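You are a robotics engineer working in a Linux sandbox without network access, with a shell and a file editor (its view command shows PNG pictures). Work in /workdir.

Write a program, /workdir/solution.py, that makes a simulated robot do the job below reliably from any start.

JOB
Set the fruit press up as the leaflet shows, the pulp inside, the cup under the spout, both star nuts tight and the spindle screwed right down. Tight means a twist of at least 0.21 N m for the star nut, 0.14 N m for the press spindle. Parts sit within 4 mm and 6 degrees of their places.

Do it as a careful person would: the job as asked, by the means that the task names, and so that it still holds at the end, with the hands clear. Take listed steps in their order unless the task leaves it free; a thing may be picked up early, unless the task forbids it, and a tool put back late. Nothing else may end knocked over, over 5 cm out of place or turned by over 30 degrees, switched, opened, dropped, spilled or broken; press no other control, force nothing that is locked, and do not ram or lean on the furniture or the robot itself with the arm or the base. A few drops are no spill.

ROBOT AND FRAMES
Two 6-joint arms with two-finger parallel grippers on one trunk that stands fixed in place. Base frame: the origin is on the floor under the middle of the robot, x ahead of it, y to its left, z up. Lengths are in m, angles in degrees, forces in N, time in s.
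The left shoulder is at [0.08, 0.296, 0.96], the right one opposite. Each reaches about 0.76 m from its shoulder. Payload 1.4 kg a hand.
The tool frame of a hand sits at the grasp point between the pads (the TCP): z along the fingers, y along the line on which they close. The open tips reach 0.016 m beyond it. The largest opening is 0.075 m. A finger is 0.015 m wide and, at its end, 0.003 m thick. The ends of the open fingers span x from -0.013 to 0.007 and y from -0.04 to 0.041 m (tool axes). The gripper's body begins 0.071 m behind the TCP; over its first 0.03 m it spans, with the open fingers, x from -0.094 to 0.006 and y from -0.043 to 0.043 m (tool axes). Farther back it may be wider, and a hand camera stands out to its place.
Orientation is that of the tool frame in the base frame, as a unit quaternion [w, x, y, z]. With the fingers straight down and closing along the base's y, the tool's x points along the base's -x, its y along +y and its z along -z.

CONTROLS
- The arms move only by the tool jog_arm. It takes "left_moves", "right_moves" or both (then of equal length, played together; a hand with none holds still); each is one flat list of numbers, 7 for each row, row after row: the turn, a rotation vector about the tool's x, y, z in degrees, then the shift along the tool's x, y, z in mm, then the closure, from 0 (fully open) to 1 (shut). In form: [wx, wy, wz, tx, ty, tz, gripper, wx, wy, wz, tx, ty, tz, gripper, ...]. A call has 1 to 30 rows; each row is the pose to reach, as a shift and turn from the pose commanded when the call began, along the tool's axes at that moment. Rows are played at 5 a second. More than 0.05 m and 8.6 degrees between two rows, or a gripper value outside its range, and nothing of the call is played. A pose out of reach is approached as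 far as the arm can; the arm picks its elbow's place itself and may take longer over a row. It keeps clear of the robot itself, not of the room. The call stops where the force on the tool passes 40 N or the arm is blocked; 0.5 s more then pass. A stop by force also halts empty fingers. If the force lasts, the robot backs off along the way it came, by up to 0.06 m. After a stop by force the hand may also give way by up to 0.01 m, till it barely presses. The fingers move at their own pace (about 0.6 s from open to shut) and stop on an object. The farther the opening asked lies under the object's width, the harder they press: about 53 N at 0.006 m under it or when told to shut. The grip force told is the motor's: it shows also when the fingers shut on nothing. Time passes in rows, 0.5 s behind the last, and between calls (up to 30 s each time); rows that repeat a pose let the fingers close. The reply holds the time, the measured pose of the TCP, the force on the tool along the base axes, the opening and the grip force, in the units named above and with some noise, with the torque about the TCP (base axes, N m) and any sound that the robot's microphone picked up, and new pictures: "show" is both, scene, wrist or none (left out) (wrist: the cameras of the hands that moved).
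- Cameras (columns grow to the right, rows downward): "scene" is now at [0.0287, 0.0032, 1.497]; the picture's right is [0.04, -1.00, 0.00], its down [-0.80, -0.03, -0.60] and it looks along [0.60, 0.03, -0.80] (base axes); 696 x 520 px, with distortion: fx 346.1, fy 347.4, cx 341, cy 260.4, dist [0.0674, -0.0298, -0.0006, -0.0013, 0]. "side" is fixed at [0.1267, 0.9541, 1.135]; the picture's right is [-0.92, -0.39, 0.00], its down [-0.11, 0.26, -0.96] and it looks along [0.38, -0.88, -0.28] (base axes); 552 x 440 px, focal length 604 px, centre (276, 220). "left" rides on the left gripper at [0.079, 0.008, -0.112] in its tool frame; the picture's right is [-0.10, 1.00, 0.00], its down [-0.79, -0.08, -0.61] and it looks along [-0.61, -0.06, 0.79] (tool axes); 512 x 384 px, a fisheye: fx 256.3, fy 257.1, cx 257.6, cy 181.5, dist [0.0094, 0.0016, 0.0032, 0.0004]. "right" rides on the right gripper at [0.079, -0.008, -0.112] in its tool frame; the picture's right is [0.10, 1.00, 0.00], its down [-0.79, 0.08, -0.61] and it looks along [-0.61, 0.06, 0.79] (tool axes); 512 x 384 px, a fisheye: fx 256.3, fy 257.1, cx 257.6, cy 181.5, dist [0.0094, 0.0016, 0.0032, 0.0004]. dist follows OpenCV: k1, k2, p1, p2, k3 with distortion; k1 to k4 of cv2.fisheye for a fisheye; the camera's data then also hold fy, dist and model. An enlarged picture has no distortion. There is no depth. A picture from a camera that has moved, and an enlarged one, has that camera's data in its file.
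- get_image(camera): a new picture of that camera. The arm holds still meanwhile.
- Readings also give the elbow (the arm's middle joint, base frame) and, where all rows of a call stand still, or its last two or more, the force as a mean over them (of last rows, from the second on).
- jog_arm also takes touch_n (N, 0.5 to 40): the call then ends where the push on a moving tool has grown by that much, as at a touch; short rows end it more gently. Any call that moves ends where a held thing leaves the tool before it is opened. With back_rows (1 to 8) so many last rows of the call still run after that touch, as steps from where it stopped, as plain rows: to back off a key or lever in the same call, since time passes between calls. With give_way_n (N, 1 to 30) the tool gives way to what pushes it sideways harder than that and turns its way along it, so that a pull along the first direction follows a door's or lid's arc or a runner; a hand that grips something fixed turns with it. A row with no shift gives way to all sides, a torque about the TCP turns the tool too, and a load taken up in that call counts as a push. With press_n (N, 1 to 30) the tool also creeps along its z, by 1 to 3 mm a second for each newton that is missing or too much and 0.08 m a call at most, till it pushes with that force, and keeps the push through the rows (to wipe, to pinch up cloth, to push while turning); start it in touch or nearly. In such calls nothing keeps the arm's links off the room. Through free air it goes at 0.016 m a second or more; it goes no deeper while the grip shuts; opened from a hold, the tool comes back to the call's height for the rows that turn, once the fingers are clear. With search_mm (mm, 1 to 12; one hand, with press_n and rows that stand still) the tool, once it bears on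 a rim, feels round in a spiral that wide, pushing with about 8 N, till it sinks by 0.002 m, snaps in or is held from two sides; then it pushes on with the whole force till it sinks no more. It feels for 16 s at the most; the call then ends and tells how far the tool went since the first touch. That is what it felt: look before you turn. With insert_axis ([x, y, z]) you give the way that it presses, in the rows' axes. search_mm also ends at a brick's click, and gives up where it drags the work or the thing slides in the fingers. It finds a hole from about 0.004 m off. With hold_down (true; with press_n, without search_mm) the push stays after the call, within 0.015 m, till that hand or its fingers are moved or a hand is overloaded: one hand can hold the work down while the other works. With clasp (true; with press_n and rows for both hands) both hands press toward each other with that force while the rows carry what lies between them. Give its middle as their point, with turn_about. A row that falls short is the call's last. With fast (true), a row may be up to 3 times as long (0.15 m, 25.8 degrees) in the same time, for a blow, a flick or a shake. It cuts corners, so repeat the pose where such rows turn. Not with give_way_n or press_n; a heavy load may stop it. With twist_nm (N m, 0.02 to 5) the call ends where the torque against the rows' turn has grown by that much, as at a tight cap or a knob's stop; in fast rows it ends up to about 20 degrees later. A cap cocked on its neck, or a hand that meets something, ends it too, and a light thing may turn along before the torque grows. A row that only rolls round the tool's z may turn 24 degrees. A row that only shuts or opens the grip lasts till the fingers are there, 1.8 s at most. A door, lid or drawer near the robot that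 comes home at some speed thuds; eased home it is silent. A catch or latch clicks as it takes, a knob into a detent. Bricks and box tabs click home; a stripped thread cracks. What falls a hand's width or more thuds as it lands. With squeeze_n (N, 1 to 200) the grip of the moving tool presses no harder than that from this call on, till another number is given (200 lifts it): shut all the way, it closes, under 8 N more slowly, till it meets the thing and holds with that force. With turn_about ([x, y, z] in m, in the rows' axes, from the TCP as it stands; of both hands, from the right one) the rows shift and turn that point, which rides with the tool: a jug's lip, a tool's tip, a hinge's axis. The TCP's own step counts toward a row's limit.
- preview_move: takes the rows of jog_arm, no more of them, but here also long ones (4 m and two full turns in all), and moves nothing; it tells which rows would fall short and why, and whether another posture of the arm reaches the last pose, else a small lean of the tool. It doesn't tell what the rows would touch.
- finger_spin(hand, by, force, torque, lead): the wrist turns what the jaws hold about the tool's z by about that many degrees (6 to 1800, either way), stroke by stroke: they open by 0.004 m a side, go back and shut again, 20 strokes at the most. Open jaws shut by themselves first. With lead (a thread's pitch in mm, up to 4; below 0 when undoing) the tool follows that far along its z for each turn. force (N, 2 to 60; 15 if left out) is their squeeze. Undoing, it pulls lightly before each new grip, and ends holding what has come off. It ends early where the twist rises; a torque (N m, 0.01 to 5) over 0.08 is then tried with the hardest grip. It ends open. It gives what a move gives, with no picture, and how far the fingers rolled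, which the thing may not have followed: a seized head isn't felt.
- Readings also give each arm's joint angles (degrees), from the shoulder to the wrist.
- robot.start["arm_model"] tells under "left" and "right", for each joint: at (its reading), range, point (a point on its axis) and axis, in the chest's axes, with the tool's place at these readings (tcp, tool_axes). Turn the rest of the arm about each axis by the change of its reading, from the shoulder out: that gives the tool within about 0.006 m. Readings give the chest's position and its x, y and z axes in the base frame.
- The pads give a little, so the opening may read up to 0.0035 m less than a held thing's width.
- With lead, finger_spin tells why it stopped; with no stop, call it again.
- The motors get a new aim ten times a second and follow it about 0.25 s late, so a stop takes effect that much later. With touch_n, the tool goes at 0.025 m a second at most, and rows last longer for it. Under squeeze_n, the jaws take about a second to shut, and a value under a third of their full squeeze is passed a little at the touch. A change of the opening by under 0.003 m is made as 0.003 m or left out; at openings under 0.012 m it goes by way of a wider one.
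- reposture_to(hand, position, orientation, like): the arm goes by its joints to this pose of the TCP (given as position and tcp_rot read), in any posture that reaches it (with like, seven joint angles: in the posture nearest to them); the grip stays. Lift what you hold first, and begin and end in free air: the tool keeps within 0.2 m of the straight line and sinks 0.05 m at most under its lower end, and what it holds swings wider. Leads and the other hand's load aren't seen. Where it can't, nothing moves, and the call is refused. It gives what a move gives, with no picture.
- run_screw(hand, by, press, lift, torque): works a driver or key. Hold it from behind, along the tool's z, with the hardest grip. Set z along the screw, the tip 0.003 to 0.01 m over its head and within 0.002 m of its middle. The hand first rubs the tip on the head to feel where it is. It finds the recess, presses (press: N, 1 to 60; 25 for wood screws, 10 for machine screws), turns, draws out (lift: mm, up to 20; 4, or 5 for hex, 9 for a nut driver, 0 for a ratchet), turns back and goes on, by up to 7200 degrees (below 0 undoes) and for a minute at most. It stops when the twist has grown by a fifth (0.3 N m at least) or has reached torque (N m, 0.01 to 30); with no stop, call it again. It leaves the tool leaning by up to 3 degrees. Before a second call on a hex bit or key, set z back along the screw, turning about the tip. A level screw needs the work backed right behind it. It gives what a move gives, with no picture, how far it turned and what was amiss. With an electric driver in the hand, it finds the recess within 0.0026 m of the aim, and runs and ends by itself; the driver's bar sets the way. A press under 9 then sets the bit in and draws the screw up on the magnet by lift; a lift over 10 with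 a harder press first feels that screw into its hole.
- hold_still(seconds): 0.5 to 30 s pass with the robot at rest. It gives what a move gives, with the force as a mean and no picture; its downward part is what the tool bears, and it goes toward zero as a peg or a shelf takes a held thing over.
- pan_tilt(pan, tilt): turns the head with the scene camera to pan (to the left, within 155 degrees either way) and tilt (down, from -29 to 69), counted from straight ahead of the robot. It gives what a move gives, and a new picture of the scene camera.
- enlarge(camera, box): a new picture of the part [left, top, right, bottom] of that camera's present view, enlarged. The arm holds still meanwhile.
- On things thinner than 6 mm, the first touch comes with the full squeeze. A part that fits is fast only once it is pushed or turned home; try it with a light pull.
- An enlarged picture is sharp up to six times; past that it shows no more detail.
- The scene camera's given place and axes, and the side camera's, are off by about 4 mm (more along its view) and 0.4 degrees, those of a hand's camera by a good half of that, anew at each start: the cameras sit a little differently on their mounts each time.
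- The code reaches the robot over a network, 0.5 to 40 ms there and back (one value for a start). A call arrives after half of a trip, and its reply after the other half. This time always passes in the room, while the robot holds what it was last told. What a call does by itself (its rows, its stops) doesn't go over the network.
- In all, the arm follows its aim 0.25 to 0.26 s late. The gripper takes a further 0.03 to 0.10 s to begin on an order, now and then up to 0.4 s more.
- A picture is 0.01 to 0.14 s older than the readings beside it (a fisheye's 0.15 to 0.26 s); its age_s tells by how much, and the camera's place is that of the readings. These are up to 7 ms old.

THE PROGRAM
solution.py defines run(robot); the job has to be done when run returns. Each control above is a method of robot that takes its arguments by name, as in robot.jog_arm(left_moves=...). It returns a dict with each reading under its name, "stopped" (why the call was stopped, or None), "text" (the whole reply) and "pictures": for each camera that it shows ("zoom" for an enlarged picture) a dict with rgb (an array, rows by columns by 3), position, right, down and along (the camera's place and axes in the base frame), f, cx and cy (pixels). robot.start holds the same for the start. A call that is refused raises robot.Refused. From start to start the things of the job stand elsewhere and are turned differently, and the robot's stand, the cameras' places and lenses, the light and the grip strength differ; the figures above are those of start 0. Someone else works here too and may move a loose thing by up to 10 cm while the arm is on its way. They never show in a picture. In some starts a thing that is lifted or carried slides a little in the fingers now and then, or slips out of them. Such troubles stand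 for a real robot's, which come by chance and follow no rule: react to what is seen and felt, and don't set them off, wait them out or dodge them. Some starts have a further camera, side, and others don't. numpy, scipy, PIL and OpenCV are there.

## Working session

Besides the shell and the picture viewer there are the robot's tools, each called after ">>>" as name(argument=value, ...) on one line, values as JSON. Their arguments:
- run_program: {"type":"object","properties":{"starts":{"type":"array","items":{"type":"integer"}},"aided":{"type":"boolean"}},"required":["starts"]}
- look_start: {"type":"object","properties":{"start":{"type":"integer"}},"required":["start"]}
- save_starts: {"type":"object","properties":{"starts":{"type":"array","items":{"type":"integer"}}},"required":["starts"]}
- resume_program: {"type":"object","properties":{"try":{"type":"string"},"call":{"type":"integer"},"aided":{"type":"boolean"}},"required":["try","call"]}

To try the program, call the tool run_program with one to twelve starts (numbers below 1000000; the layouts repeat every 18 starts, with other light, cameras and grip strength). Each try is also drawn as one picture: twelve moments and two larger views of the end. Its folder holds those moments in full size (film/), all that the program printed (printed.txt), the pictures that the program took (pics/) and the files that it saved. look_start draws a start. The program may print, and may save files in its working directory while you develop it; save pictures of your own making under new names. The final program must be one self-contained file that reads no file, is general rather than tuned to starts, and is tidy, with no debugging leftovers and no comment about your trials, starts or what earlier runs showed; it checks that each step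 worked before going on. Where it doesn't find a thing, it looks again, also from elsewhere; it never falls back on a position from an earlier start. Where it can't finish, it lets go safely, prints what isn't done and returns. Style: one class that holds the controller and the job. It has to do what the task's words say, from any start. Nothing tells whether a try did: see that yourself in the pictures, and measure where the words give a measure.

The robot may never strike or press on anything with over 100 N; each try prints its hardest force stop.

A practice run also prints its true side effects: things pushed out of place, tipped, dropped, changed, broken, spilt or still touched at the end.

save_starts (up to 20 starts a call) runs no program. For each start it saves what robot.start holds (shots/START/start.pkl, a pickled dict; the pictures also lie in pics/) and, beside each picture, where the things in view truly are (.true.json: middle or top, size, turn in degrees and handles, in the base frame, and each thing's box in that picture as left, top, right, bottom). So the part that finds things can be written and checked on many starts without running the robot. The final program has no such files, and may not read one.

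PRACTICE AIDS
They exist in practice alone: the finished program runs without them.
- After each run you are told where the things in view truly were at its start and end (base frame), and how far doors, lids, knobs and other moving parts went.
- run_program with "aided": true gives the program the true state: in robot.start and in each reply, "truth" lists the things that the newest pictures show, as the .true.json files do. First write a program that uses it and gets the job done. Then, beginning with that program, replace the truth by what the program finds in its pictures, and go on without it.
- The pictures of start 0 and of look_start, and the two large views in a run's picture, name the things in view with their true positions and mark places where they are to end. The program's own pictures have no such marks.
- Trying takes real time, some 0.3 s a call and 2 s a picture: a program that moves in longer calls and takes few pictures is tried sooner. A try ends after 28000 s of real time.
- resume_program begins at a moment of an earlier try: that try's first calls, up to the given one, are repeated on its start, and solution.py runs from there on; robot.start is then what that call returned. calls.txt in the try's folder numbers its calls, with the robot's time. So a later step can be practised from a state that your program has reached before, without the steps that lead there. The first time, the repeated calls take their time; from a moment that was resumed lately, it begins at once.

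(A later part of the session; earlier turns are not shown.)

```bash
cd /workdir; grep -vE "held|measure|  base" runs/035_start33/log.txt | cut -c1-230
```

```text
[582 1054s] CHOOSE beam -> seat right tilt 54 w 24 drop 0 via (0, 0, 44) effort 3.4 at 390.5 -309.0
[584 1066s]    send 51 {} room 10.1 end 14.5 | aim-q -0.1 0.6 0.7 -1.1 0.4 -0.5 | implied 0.3 1.0 0.9 3.5 0.4 -0.0 | q -12.6 8.8 159.7 -36.6 25.6 -21.7 
[586 1067s]   looked 
[587 1069s]    send 9 {} room 15.4 end 17.3 | aim-q -0.4 0.6 -0.5 -1.2 0.7 -0.7 | implied -0.5 0.8 -0.1 1.0 -3.6 -1.6 | q -13.1 22.5 158.2 -48.9 26.7 -22.8 
[587 1069s]   glide 4.4 -0.9 -36.3 err 5.6 -2.4 2.5 -0.2 -0.6 -0.5 F -2.2 2.7 5.9 
[588 1071s]    send 5 {} room 16.9 end 16.9 | aim-q -0.4 -0.3 -0.1 0.8 0.8 -0.6 | implied -0.5 -0.1 -0.4 -0.8 -1.8 -0.6 | q -13.4 22.4 158.2 -47.1 27.8 -23.4 
[588 1071s]   settle True 1 5.6 -2.5 2.5 -0.2 -0.6 -0.5 -> 0.5 -0.6 -1.0 0.4 0.7 0.4
[589 1072s]    send 5 {} room 15.2 end 15.2 | aim-q 0.8 0.5 0.7 -0.2 -1.2 1.0 | implied 0.4 1.4 1.1 5.7 0.2 0.6 | q -13.2 25.6 159.1 -52.8 27.6 -23.1 
[589 1072s]   glide -0.5 0.7 -7.1 err 1.6 -1.1 1.7 0.1 -0.8 0.2 F 0.8 -1.9 5.8 
[590 1074s]    send 5 {} room 16.1 end 16.1 | aim-q 0.6 -0.3 -0.1 1.5 -1.1 0.8 | implied 0.2 -0.5 -0.7 -2.7 0.9 0.6 | q -13.0 25.6 159.1 -52.7 27.6 -23.0 
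[591 1075s]    send 5 {} room 16.1 end 16.1 | aim-q -0.0 -0.3 -0.1 1.8 0.0 -0.7 | implied 0.3 -0.8 -0.5 -2.8 1.7 0.1 | q -13.0 25.5 159.1 -52.8 27.5 -23.1 
[592 1077s]    send 5 {} room 16.1 end 16.1 | aim-q 0.1 -0.3 -0.2 1.9 -0.1 -0.9 | implied 0.1 -0.7 -0.3 -2.3 1.2 0.2 | q -13.0 25.5 159.1 -52.7 27.5 -23.1 
[592 1077s]   settle True 3 1.6 -1.1 1.8 0.1 -0.8 0.2 -> 1.5 -0.1 1.9 0.1 -0.8 0.3
[593 1079s]    send 2 {'squeeze_n': 40} room 16.1 end 16.1 | aim-q 0.1 -0.3 -0.1 1.8 -0.2 -0.7 | implied 0.1 -0.0 -0.1 -0.3 -0.6 -0.6 | q -13.0 25.5 159.1 -52.6 27.6 -23.3 
[593 1079s]   close 1 gap 23.4 34.5
[594 1081s]    send 6 {} room 15.2 end 18.0 | aim-q 0.0 -1.6 -1.4 -0.7 0.3 -0.1 | implied -0.1 -1.8 -1.5 -6.6 1.4 0.2 | q -13.1 9.6 158.4 -35.3 27.6 -23.3 
[595 1084s]    send 11 {} room 19.0 end 33.7 | aim-q 0.6 0.2 -1.2 -1.5 -0.4 0.8 | implied 0.0 -1.0 -2.4 -9.2 -0.6 -0.2 | q -9.1 12.5 142.5 -21.2 24.7 -21.1 
[599 1093s]    send 34 {} room 18.7 end 18.7 | aim-q 0.3 0.2 -1.1 -4.3 -0.5 0.5 | implied 0.0 -2.6 -3.7 -25.0 -0.1 0.4 | q 28.1 52.9 41.8 34.3 -1.5 -0.1 
[603 1097s]   rest 4 -0.0 0.1 -0.2 0.0 0.1 0.0 q 28.1 52.9 41.8 34.3 -1.5 -0.1
[605 1100s]    send 5 {} room 22.6 end 23.5 | aim-q -0.3 -2.2 -0.6 -2.7 0.3 -0.5 | implied -0.4 0.7 2.5 19.7 -0.9 -0.4 | q 27.4 52.0 46.1 29.9 -0.6 -0.8 
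[605 1100s]   glide 5.8 0.2 -6.6 err -2.5 -1.5 -2.7 -0.3 0.5 0.4 F 15.6 9.2 2.1 
[608 1103s]    send 5 {} room 23.4 end 23.4 | aim-q -0.0 -1.2 -0.7 -2.9 -0.2 0.0 | implied -0.3 -0.1 0.8 7.2 -0.5 -0.1 | q 27.5 52.2 46.1 29.3 -0.5 -0.8 
[609 1104s]    send 5 {} room 23.5 end 23.5 | aim-q 0.0 -2.7 -0.6 -1.6 -0.2 0.0 | implied -0.1 -1.0 0.5 8.9 -0.1 -0.3 | q 27.5 52.1 46.1 29.4 -0.5 -0.8 
[610 1106s]    send 5 {} room 23.4 end 23.4 | aim-q -0.0 -1.0 -0.8 -2.9 -0.1 0.0 | implied -0.6 -0.0 1.1 9.9 -1.1 -0.3 | q 27.5 52.1 46.3 29.2 -0.5 -0.8 
[611 1108s]    send 5 {} room 23.7 end 23.7 | aim-q 0.0 -2.7 -0.8 -1.5 -0.2 0.1 | implied -0.5 -0.8 1.0 12.5 -1.0 -0.3 | q 27.5 51.9 46.4 29.2 -0.5 -0.8 
[612 1109s]    send 5 {} room 23.8 end 23.8 | aim-q -0.0 -1.1 -1.0 -2.4 -0.0 -0.0 | implied -0.1 -0.8 -0.1 2.4 -0.2 -0.1 | q 27.5 52.0 46.8 28.4 -0.7 -0.7 
[612 1109s]   settle False 5 -2.2 -1.2 -2.9 0.2 -0.2 0.3 -> 0.6 0.1 -3.5 0.5 -0.9 0.2
[613 1111s]    send 5 {} room 21.5 end 21.5 | aim-q 0.3 1.4 -2.1 0.8 -0.9 0.6 | implied 0.4 -1.7 -3.1 -20.8 0.5 0.8 | q 27.8 52.6 45.6 29.5 -0.8 -0.5 
[613 1111s]   glide -0.1 0.2 -5.4 err 0.3 -0.1 5.1 0.4 -0.5 0.0 F -14.5 -8.9 -4.2 
[615 1112s]   seen_inside False
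[616 1114s]    send 5 {} room 18.4 end 18.4 | aim-q 0.3 0.5 -1.9 -0.6 -0.7 -0.3 | implied 0.2 -2.6 -3.5 -22.7 -0.1 -0.1 | q 27.8 53.7 42.3 32.9 -0.9 -0.4 
[616 1114s]   glide -0.0 0.4 3.9 err -2.2 -0.9 -2.2 -0.2 0.5 -0.0 F -14.6 -8.1 -6.2 
[619 1117s]    send 5 {} room 19.5 end 19.5 | aim-q 0.1 -1.0 -0.6 -3.5 -0.3 -0.1 | implied 0.4 -1.8 -2.0 -11.8 0.8 0.0 | q 27.7 53.7 42.1 33.0 -0.8 -0.4 
[620 1118s]    send 5 {} room 19.4 end 19.4 | aim-q -0.0 -1.0 -0.9 -3.4 -0.0 -0.8 | implied -0.5 -1.7 -1.8 -10.2 -1.0 -0.9 | q 27.7 53.6 42.3 32.8 -0.9 -0.7 
[621 1120s]    send 5 {} room 19.6 end 19.6 | aim-q 0.1 -1.1 -0.7 -3.4 -0.2 0.0 | implied -0.1 -0.1 0.4 3.9 -0.2 -0.2 | q 27.6 53.7 42.2 32.5 -0.8 -0.8 
[622 1122s]    send 5 {} room 19.5 end 19.5 | aim-q 0.1 -1.1 -0.7 -3.3 -0.3 -0.0 | implied 0.2 -0.6 0.1 3.3 0.4 -0.1 | q 27.6 53.7 42.2 32.4 -0.6 -0.8 
[623 1123s]    send 5 {} room 19.5 end 19.5 | aim-q -0.1 -0.9 -1.0 -3.2 0.1 -0.7 | implied -0.3 0.0 0.8 7.7 -0.8 -0.5 | q 27.6 53.5 42.6 32.2 -0.9 -1.2 
[623 1123s]   settle True 5 -2.5 -1.2 -2.0 -0.4 0.6 -0.1 -> -0.5 -0.8 -0.3 -0.6 -0.1 0.3
[624 1125s]    send 6 {} room 22.2 end 23.7 | aim-q -0.2 -2.3 0.3 -1.8 0.3 0.9 | implied -0.2 0.2 2.0 16.7 -0.3 0.5 | q 27.5 53.0 45.5 28.7 -0.6 -0.8 
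[624 1125s] STOP
```

```bash
cd /workdir; wc -l src/*.py dev.py; cat build.sh; cat src/f_core.py
```

```text
   112 src/a_frames.py
   158 src/b_shapes.py
   109 src/b_z_arm.py
   212 src/c_parts.py
   292 src/d_pictures.py
   389 src/f_core.py
   227 src/g_see.py
   127 src/h_plan.py
   222 src/i_handle.py
    98 src/j_screw.py
   135 src/k_job.py
   146 dev.py
  2227 total
#!/bin/bash
cd /workdir; cat src/[a-z]_*.py > press.py


# ---------------------------------------------------------------- the controller and the job

# What is calibrated. For each arm: its joints' zero errors, their backlash, its camera's mount, its own stand, and
# what error is left in the present posture. Then the scene camera's mount and the place of the base.
ZERO, LASH, MOUNT, STAND, DRIFT = ({h: np.arange(6) + 6 * k + 30 * i for i, h in enumerate(HANDS)} for k in range(5))
MOUNT["scene"], BASE = np.arange(60, 66), np.arange(66, 72)
DRIFT_SPREAD = spread(0.35, 0.05)
PARK = {h: np.radians([60 * SIDE[h], -15, 110, 80, 0, 0]) for h in HANDS}
PLATFORM = prism(oblong(-400, 160, -440, 440), 0, 850)
# The arms stop where, by their readings, they come this near to the platform.
GUARD = 0.017
NO_GAP = 0.03
HOVER = 44.0
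EASY = 5.0
TRIES = 8
HEAD_VIEWS = ((0, 56), (20, 50), (-20, 50))
LOOSE = ("rack", "beam", "plate", "hoop", "strainer", "parcel", "block", "cup", "spindle", "nut0", "nut1")


class FruitPress:
    """A step that cannot be done raises RuntimeError."""

    def __init__(self, robot):
        self.robot = robot
        self.random = np.random.default_rng(0)
        chest = np.array(robot.start["chest position"])
        self.shoulder = {h: chest + [0.06, 0.3 * SIDE[h], 0] for h in HANDS}
        arm = np.r_[np.radians([1.5, 1.2, 1.2, 2.5, 2.5, 2.5, 0.12, 0.08, 0.06, 0.06, 0.08, 0.1]), spread(2, 0.3),
                    spread((5, 5, 3), (0.5, 0.6, 0.1)), DRIFT_SPREAD]
        self.cal = np.zeros(72)
        self.cal_doubt = np.diag(np.r_[arm, arm, spread((4, 4, 6), 0.4), spread((50, 50, 6), (0.03, 0.03, 10))] ** 2)
        self.calibrated = set()
        self.read, self.q = {}, {}
        self.lash_side = {h: np.zeros(6) for h in HANDS}
        self.note(robot.start)
        self.aim = dict(self.q)
        self.lag = {h: np.stack([np.radians([0, -0.25, -0.15, 0, 0, 0]), JOINT_FRICTION], 1) for h in HANDS}
        self.lag_doubt = {h: np.tile(np.diag(np.radians([0.2, 0.25]) ** 2), (6, 1, 1)) for h in HANDS}
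        self.opening = {h: FULL_OPENING for h in HANDS}
        self.lens = {c: dict(robot.start["pictures"][c]) for c in (*HANDS, "scene")}
        self.camera_place = {h: apply(inv(self.read[h]), self.lens[h]["position"]) for h in HANDS}
        for c in self.lens:
            self.locate_camera(c, self.lens[c])
        self.place = {}
        self.shapes = dict(SHAPES)
        self.table = 0.74
        self.ground = None
        self.held = None
        self.seated = {}
        self.racked = {}
        self.traces = {}
        self.tried = []
        self.adrift = set()

    # ------------------------------------------------------------ readings and calibration

    def note(self, reply):
        self.last = reply
        for h in HANDS:
            self.read[h] = frame(reply[h + "_position"], Rotation.from_quat(np.roll(reply[h + "_tcp_rot"], -1)).as_matrix())
            self.follow(h, joints_for(self.shoulder[h], self.read[h]))
        return reply

    def follow(self, h, q):
        """Notes that the motors have gone on to q: backlash is taken up and the error left over fades."""
        step, self.q[h] = q - self.q.get(h, q), q
        self.lash_side[h] = np.clip(self.lash_side[h] + step / math.radians(0.15), -1, 1)
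        keep = math.exp(-max(0.0, math.degrees(norm(step)) - 0.3) / 25)
        self.cal[DRIFT[h]] *= keep
        self.cal_doubt[DRIFT[h]] *= keep
        self.cal_doubt[:, DRIFT[h]] *= keep
        self.cal_doubt[DRIFT[h], DRIFT[h]] += (1 - keep ** 2) * DRIFT_SPREAD ** 2

    def joints(self, h):
        """Where the joints truly are."""
        return self.q[h] + self.cal[ZERO[h]] - self.cal[LASH[h]] * self.lash_side[h]

    def stand(self, h, cal=None):
        """Takes frames from where the arm's model has them to where they are."""
        return nudged(frame(self.shoulder[h]), (self.cal if cal is None else cal)[STAND[h]]) @ frame(-self.shoulder[h])

    def tools_at(self, h, Q):
        return self.stand(h) @ chain(self.shoulder[h], Q)[0]

    def tool(self, h):
        return nudged(self.tools_at(h, self.joints(h)), self.cal[DRIFT[h]])

    def joints_at(self, h, T):
        return joints_for(self.shoulder[h], inv(self.stand(h)) @ np.asarray(T))

    def room_in_joints(self, h, Q):
        return np.minimum(joint_room(Q - self.cal[ZERO[h]]), np.degrees(Q[..., 2] - JOINT_LOW[2]) / 3)

    def gap(self, h):
        return self.last[h + "_finger_gap"] / MM

    def locate_camera(self, camera, pic):
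        """Notes what is needed to place a picture's camera under any calibration."""
        pic["camera"], pic["given"] = camera, camera_frame(pic)
        if camera in HANDS:
            pic["given"] = frame(self.camera_place[camera], self.read[camera][:3, :3].T @ pic["given"][:3, :3])
            pic["q"], pic["lash_side"] = self.q[camera], self.lash_side[camera]
        pic["frame"] = self.camera_at(pic, self.cal)
        return pic

    def camera_at(self, pic, cal):
        h = pic["camera"]
        if h == "scene":
            A = np.kron(np.eye(2), self.lens[h]["given"][:3, :3])
            return nudged(pic["given"], A @ cal[MOUNT[h]])
        T = self.stand(h, cal) @ chain(self.shoulder[h], pic["q"] + cal[ZERO[h]] - cal[LASH[h]] * pic["lash_side"])[0]
        return nudged(T, cal[DRIFT[h]]) @ nudged(pic["given"], cal[MOUNT[h]])

    def apparent_base(self, pic, cal):
        """Where the base would seem to be in the picture if cal were the truth, and how that changes with cal."""
        def seems(x):
            return pic["frame"] @ inv(self.camera_at(pic, x)) @ nudged(self.place["base"], x[BASE])

        h, T, J = pic["camera"], seems(cal), np.zeros((6, len(cal)))
        for i in np.r_[MOUNT[h], BASE, (*ZERO[h], *LASH[h], *STAND[h], *DRIFT[h]) if h in HANDS else ()].astype(int):
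            J[:, i] = gap_to(T, seems(cal + 1e-5 * (np.arange(len(cal)) == i))) * 1e5
        return T, J

    def sight_base(self, pic, least=0.42):
        """Measures the base in the picture and improves the calibration by it. Tells whether it was seen."""
        expected, J = self.apparent_base(pic, self.cal)
        S = J @ self.cal_doubt @ J.T
        width = float(np.sqrt(np.trace(S[:3, :3])))
        model, blockers = self.model_of("base"), self.blockers(pic, *self.parts_of("base"))
        for _ in range(1 if width < 0.003 else 4):
            fit = best_fit(pic, model, expected, 2 * S + doubt(0.7, 0.15), blockers, self.random)
            if fit["share"] > least:
                break
        else:
            return False
        noise = np.linalg.inv(fit["information"] + np.linalg.inv(doubt(30, 10))) + doubt((0.2, 0.2, 0.5), 0.1, pic["frame"])
        cal = self.cal
        for _ in range(3 if width > 0.003 else 1):
            expected, J = self.apparent_base(pic, cal) if cal is not self.cal else (expected, J)
            K = self.cal_doubt @ J.T @ np.linalg.inv(J @ self.cal_doubt @ J.T + noise)
            cal = self.cal + K @ (gap_to(expected, fit["frame"]) + J @ (cal - self.cal))
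        self.cal_doubt = self.cal_doubt - K @ J @ self.cal_doubt
        self.cal_doubt = (self.cal_doubt + self.cal_doubt.T) / 2
        self.put_base(nudged(self.place["base"], cal[BASE]))
        self.cal, self.cal[BASE] = cal, 0
        pic["frame"] = self.camera_at(pic, self.cal)
        return True

    def loosen_base(self, mm=0.2, deg=0.1):
        """Allows for the base having been pushed by about so much."""
        self.cal_doubt[BASE, BASE] += spread((mm, mm, 0), (0, 0, deg)) ** 2

    def put_base(self, T):
        """Notes the base's place, with all that sits on it; the table's height goes by it."""
        for name in self.place:
            self.place[name] = frame((T[2, 3] - self.table) * UP) @ self.place[name]
        self.place["base"], self.table = T, T[2, 3]
        self.place.update({name: T @ seat for name, seat in self.seated.items()})

    # ------------------------------------------------------------ moving

    def friction(self, h, q):
        """How far each joint trails its aim; the shoulder's friction grows with the reach."""
        reach = UPPER_ARM * math.sin(q[1]) + FOREARM * math.sin(q[1] + q[2] - FOREARM_KINK)
        return self.lag[h][:, 1] + np.radians([0, 1.7 * (reach - 0.36), 0, 0, 0, 0])

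    def sag(self, h, q, force, point):
        """How much farther the joints must be aimed to exert this force at a point (in the tool's frame)."""
        J = jacobian(self.shoulder[h], q, apply(chain(self.shoulder[h], q)[0], point))
        return J[:3].T @ force / JOINT_STIFFNESS

    def play(self, h, path, rest=0, press=0.0, free=True, **options):
        """Takes the arm along a path of joint angles, aiming beyond it by what friction and load hold it back.

        rest rows are added at the end, press newtons push downward there, and free tells that nothing is touched.
        """
        q, way, side, aims = self.joints(h), np.zeros(6), self.lash_side[h], []
        for k, goal in enumerate(path):
            way = np.clip(way + (goal - q) / math.radians(0.08), -1, 1)
            side = np.clip(side + (goal - q) / math.radians(0.15), -1, 1)
            q = goal
            lift = (self.held["weight"] if self.held and self.held["hand"] == h else 0.0) - press * (k + 1) / len(path)
            point = self.held["grip"][:3, 3] if self.held else np.zeros(3)
            aims.append(goal - self.cal[ZERO[h]] + self.cal[LASH[h]] * side + self.lag[h][:, 0] + self.friction(h, goal) * way
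                        + (self.sag(h, goal, lift * UP, point) if lift else 0))
        done = self.send(h, aims + aims[-1:] * rest, path, **options)
        if done and free and rest >= 2:
            self.learn_lag(h, way, path[-1] - self.joints(h))
        return done

    def send(self, h, aims, path=(), **options):
        """Plays the aims as rows, with more rows where a step is too long. Tells whether it got to their end."""
        rows = [(self.aim[h], chain(self.shoulder[h], self.aim[h])[0])]
        for aim in np.clip(aims, JOINT_LOW - 0.02, JOINT_HIGH + 0.02):
            start, step = rows[-1][0], gap_to(rows[-1][1], chain(self.shoulder[h], aim)[0])
            n = max(1, math.ceil(max(norm(step[:3]) / 0.047, math.degrees(norm(step[3:])) / 8.2) / (2 if options.get("fast") else 1)))
            rows += [(q, chain(self.shoulder[h], q)[0]) for q in np.linspace(start, aim, n + 1)[1:]]
        for q in path[2:-3]:
            self.follow(h, q - self.cal[ZERO[h]])
        for first in range(1, len(rows), 30):
            chunk, origin = rows[first:first + 30], inv(rows[first - 1][1])
            moves = [np.r_[np.degrees(rotvec(origin @ T)), (origin @ T)[:3, 3] / MM, 1 - self.opening[h] / FULL_OPENING] for _, T in chunk]
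            reply = self.robot.jog_arm(**{h + "_moves": np.ravel(moves).tolist()}, **options)
            self.aim[h] = chunk[-1][0]
            stopped = bool(reply["stopped"]) or "as far as the arm can" in reply["text"]
            if stopped or first + 30 >= len(rows):
                self.note(reply)
            if stopped:
                self.aim[h] = self.q[h]
                self.fix_aim(h)
            if self.carried(h) and self.gap(h) < max(0.4 * self.held["gap"], self.held["gap"] - 12):
                name, self.held = self.held["name"], None
                self.trace(name, flat(*self.tool(h)[:2, 3], self.table) @ self.rests(name)[0])
                raise RuntimeError(f"the {name} slipped out of the fingers")
            if stopped:
                return False
        return True

    def fix_aim(self, h):
        """A stop leaves the motors aiming at an unknown pose; this gives them the one noted as their aim."""
        T = chain(self.shoulder[h], self.aim[h])[0]
        try:
            self.note(self.robot.reposture_to(hand=h, position=T[:3, 3].tolist(), like=self.last[h + "_joint angles"],
                                              orientation=np.roll(Rotation.from_matrix(T[:3, :3]).as_quat(), 1).tolist()))
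            self.adrift.discard(h)
        except self.robot.Refused:
            self.adrift.add(h)

    def learn_lag(self, h, way, miss):
        """Improves each moved joint's bias and friction by how far it fell short."""
        for j in np.flatnonzero((np.abs(way) > 0.99) & (np.abs(miss) < math.radians(2.5))):
            P, row = self.lag_doubt[h][j] + np.diag(np.radians([0.07, 0.04]) ** 2), np.array([1, way[j]])
            K = P @ row / (row @ P @ row + JOINT_SCATTER[j] ** 2)
            lag = self.lag[h][j] + K * np.clip(miss[j], -0.01, 0.01)
            self.lag[h][j] = np.clip(lag, [-0.01, 0.6 * JOINT_FRICTION[j]], [0.01, 1.6 * JOINT_FRICTION[j]])
            self.lag_doubt[h][j] = P - np.outer(K, row @ P)

    def line_to(self, h, T, step=12.0):
        """Joint angles along the straight way of the tool to T, about step millimetres apart and easing off at the end."""
        start, drift = self.tools_at(h, self.joints(h)), self.cal[DRIFT[h]]
        way = gap_to(start, nudged(T, -drift))
        n = max(2, math.ceil(1.3 * max(norm(way[:3]) / MM / step, math.degrees(norm(way[3:])) / 6)))
        return self.joints_at(h, [nudged(start, way * math.sin(math.pi / 2 * k / n)) for k in range(1, n + 1)])

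    def glide(self, h, T, step=12.0, rest=3, **options):
        path = self.line_to(h, T, step)
        if self.room_in_joints(h, path).min() < min(0.0, self.room_in_joints(h, self.joints(h))) - 1:
            raise RuntimeError("a straight move is out of reach")
        return self.play(h, path, rest, **options)

    def settle(self, h, goal, tolerance, point=np.eye(4), tries=5):
        """Brings a frame that rides with the tool to goal, moving only those joints that are worth their scatter."""
        for _ in range(tries):
            q, now = self.joints(h), self.tool(h) @ point
            error = gap_to(now, goal) / tolerance
            if norm(error[:2]) < 1 and np.abs(error).max() < 1:
                return True
            J, choices = jacobian(self.shoulder[h], q, apply(inv(self.stand(h)), now[:3, 3])) / tolerance[:, None], []
            for moved in map(np.array, itertools.product((0, 1), repeat=6)):
                A = J * moved
                step = np.linalg.solve(A.T @ A + 50 * np.eye(6), A.T @ error)
                step *= np.abs(step) > math.radians(0.08)
                choices.append((np.sum((error - J @ step) ** 2) + np.sum((J * JOINT_SCATTER * (step != 0)) ** 2), step))
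            step = min(choices, key=lambda c: c[0])[1]
            if not step.any():
                break
            self.play(h, [q + step / 2, q + step], 3)
        return np.abs(gap_to(self.tool(h) @ point, goal) / tolerance).max() < 2

    def come_to_rest(self, h):
        """Waits until the arm has stopped swinging."""
        for _ in range(12):
            before = self.q[h]
            self.note(self.robot.hold_still(seconds=0.5))
            if np.abs(self.q[h] - before).max() < math.radians(0.15):
                break

    def set_opening(self, h, opening, **options):
        self.opening[h] = opening
        self.send(h, [self.aim[h]] * 2, **options)

    # ------------------------------------------------------------ keeping clear

    def shape_of(self, name):
        return self.shapes[kind_of(name)]

    def body_clearance(self, h, P, margin):
        """The distance of the hand's and wrist's spheres P (posture, sphere, 3) from the robot's stand and its other, parked arm."""
        y = -SIDE[h]
        body = [tube(75, 850, 1050, at=(60, 300 * SIDE[h])), prism(oblong(-200, 90, -110, 110), 0, 1600),
                tube(110, 850, 1330, at=(80, 340 * y)), tube(90, 985, 1330, at=(150, 465 * y))]
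        d, near = np.full(P.shape[:2], np.inf), P[..., 0] < 0.32
        near[:, -2:] = False
        d[near] = np.minimum(distance(body, P[near]), distance([PLATFORM], P[near]) - margin)
        return d

    def clearance(self, h, Q, opening, skip=(), carried=None, fine=False):
        """For each posture in Q the least distance of hand, wrist and carried part (name, grip) from anything else.

        With fine, as for a slow and measured move, the fingertips' distance counts up to threefold.
        """
        spheres = hand_spheres(SIDE[h], round(opening))
        own = len(spheres)
        if carried:
            edges = self.shape_of(carried[0])["edges"][::3, :3]
            spheres = np.vstack([spheres, np.c_[apply(carried[1], edges), np.zeros(len(edges))]])
            skip = (*skip, carried[0])
        Q = np.atleast_2d(Q)
        centres, radii = arm_spheres(self.shoulder[h], Q, spheres)
        P = apply(self.stand(h), centres.reshape(-1, 3))
        d = self.body_clearance(h, P.reshape(centres.shape), 0.0)
        close = np.flatnonzero(d.min(1) < 0.1)
        as_read = arm_spheres(self.shoulder[h], Q[close] - self.cal[ZERO[h]], spheres)[0]
        d[close] = np.minimum(d[close], self.body_clearance(h, as_read, GUARD))
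        d = np.minimum(d.ravel(), np.minimum(P[:, 2] - self.table, P[:, 1] - self.ground[:, 1].min()))
        low = np.flatnonzero(P[:, 2] < self.table + 0.36)
        for name, T in self.place.items():
            if name not in skip:
                model = self.shape_of(name)
                near = low[((P[low] - T[:3, 3]) ** 2).sum(1) < (model["radius"] + 0.06) ** 2]
                d[near] = np.minimum(d[near], distance(model["solids"], apply(inv(T), P[near])))
        d = d.reshape(len(centres), -1) - radii
        d[:, :own] *= np.interp(spheres[:own, 2], [-0.04, 0], [1, 3]) if fine else 1
        return np.minimum(np.delete(d, np.s_[own:len(spheres)], 1).min(1), d[:, own:len(spheres)].min(1, initial=NO_GAP))

    def carried(self, h):
        return (self.held["name"], self.held["grip"]) if self.held and self.held["hand"] == h else None

    def paced(self, h, Q, turn=7.0):
        """Rows along the postures Q, as long as they may be and turning by turn at most. They ease in and out, or the arm would swing."""
        T = chain(self.shoulder[h], Q)[0]
        ways, turns = np.linalg.norm(np.diff(T[:, :3, 3], axis=0), axis=1), np.linalg.norm(np.diff(T[:, :3, :3], axis=0), axis=(1, 2))
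        needs = [ways / 0.04, np.degrees(turns / math.sqrt(2)) / turn, np.degrees(np.abs(np.diff(Q, axis=0)) / JOINT_STEP).max(1)]
        due = np.r_[0, np.cumsum(np.max(needs, 0) + 1e-6)]
        n = math.ceil(due[-1]) + 3
        done = np.cumsum(np.minimum(3.5, np.minimum(np.arange(1, n + 1), np.arange(n, 0, -1))))
        return np.stack([np.interp(done / done[-1] * due[-1], due, q) for q in np.transpose(Q)], 1)

    def joint_path(self, h, stops):
        return np.vstack([self.paced(h, np.linspace(a, b, 11)) for a, b in zip(stops, stops[1:])])

    def route(self, h, goal):
        """A clear path from the present posture to goal: direct, over lifted postures, or over the best of these varied."""
        start, carried, opening = self.joints(h), self.carried(h), max(self.gap(h), self.opening[h])
        ends, ends_at = self.clearance(h, [start, goal], opening, carried=carried), self.tools_at(h, [start, goal])[:, :3, 3]

        def lifted(t, mm):
            return self.joints_at(h, raised(self.tools_at(h, start + t * (goal - start)), mm))

        options = [np.zeros((0, 6))] + [[lifted(t, mm) for t in at] for mm in (25, 55, 95, 150) for at in ([0.5], [0, 1], [0, 0.5, 1])]
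        best = (np.inf,)
        for k in range(len(options) + 250):
            vias = options[k] if k < len(options) else best[2] + self.random.normal(0, 0.1, best[2].shape) * (self.random.random(best[2].shape) < 0.4)
            vias = np.clip(vias, JOINT_LOW + [0.08, 0.08, 0.2, 0.08, 0.08, 0.08] + self.cal[ZERO[h]], JOINT_HIGH - 0.08 + self.cal[ZERO[h]])
            path = self.joint_path(h, [start, *vias, goal])
            fine = np.vstack([path, (path[1:] + path[:-1]) / 2])
            away = np.linalg.norm(self.tools_at(h, fine)[:, :3, 3] - ends_at[:, None], axis=2)
            need = np.minimum(0.02 if h in self.calibrated else 0.029, (ends[:, None] - 0.002 + 0.15 * away).min(0))
            short = (need - self.clearance(h, fine, opening, carried=carried)).clip(0)
            if short.max() < (1 if k < len(options) else 2.5) * MM:
                return path
            if len(vias) > 1 and short.sum() < best[0]:
                best = (short.sum(), short.max(), vias, path)
        if best[1] > 8 * MM:
            raise RuntimeError("there is no clear way for the arm")
        return best[3]

    def travel(self, h, goal, rest):
        for _ in range(3):
            if h in self.adrift:
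                self.fix_aim(h)
            if self.play(h, self.route(h, goal), rest):
                return
        raise RuntimeError("the arm is blocked")

    def go(self, h, goal, rest=4):
        """Takes the arm to the posture goal, after parking the other one."""
        self.park(HANDS[h == "left"])
        self.travel(h, goal, rest)

    def parked(self, h):
        return np.abs(self.q[h] - PARK[h]).max() < math.radians(10)

    def park(self, *hands):
        for h in hands:
            if not self.parked(h):
                self.travel(h, PARK[h] + self.cal[ZERO[h]], 0)
```

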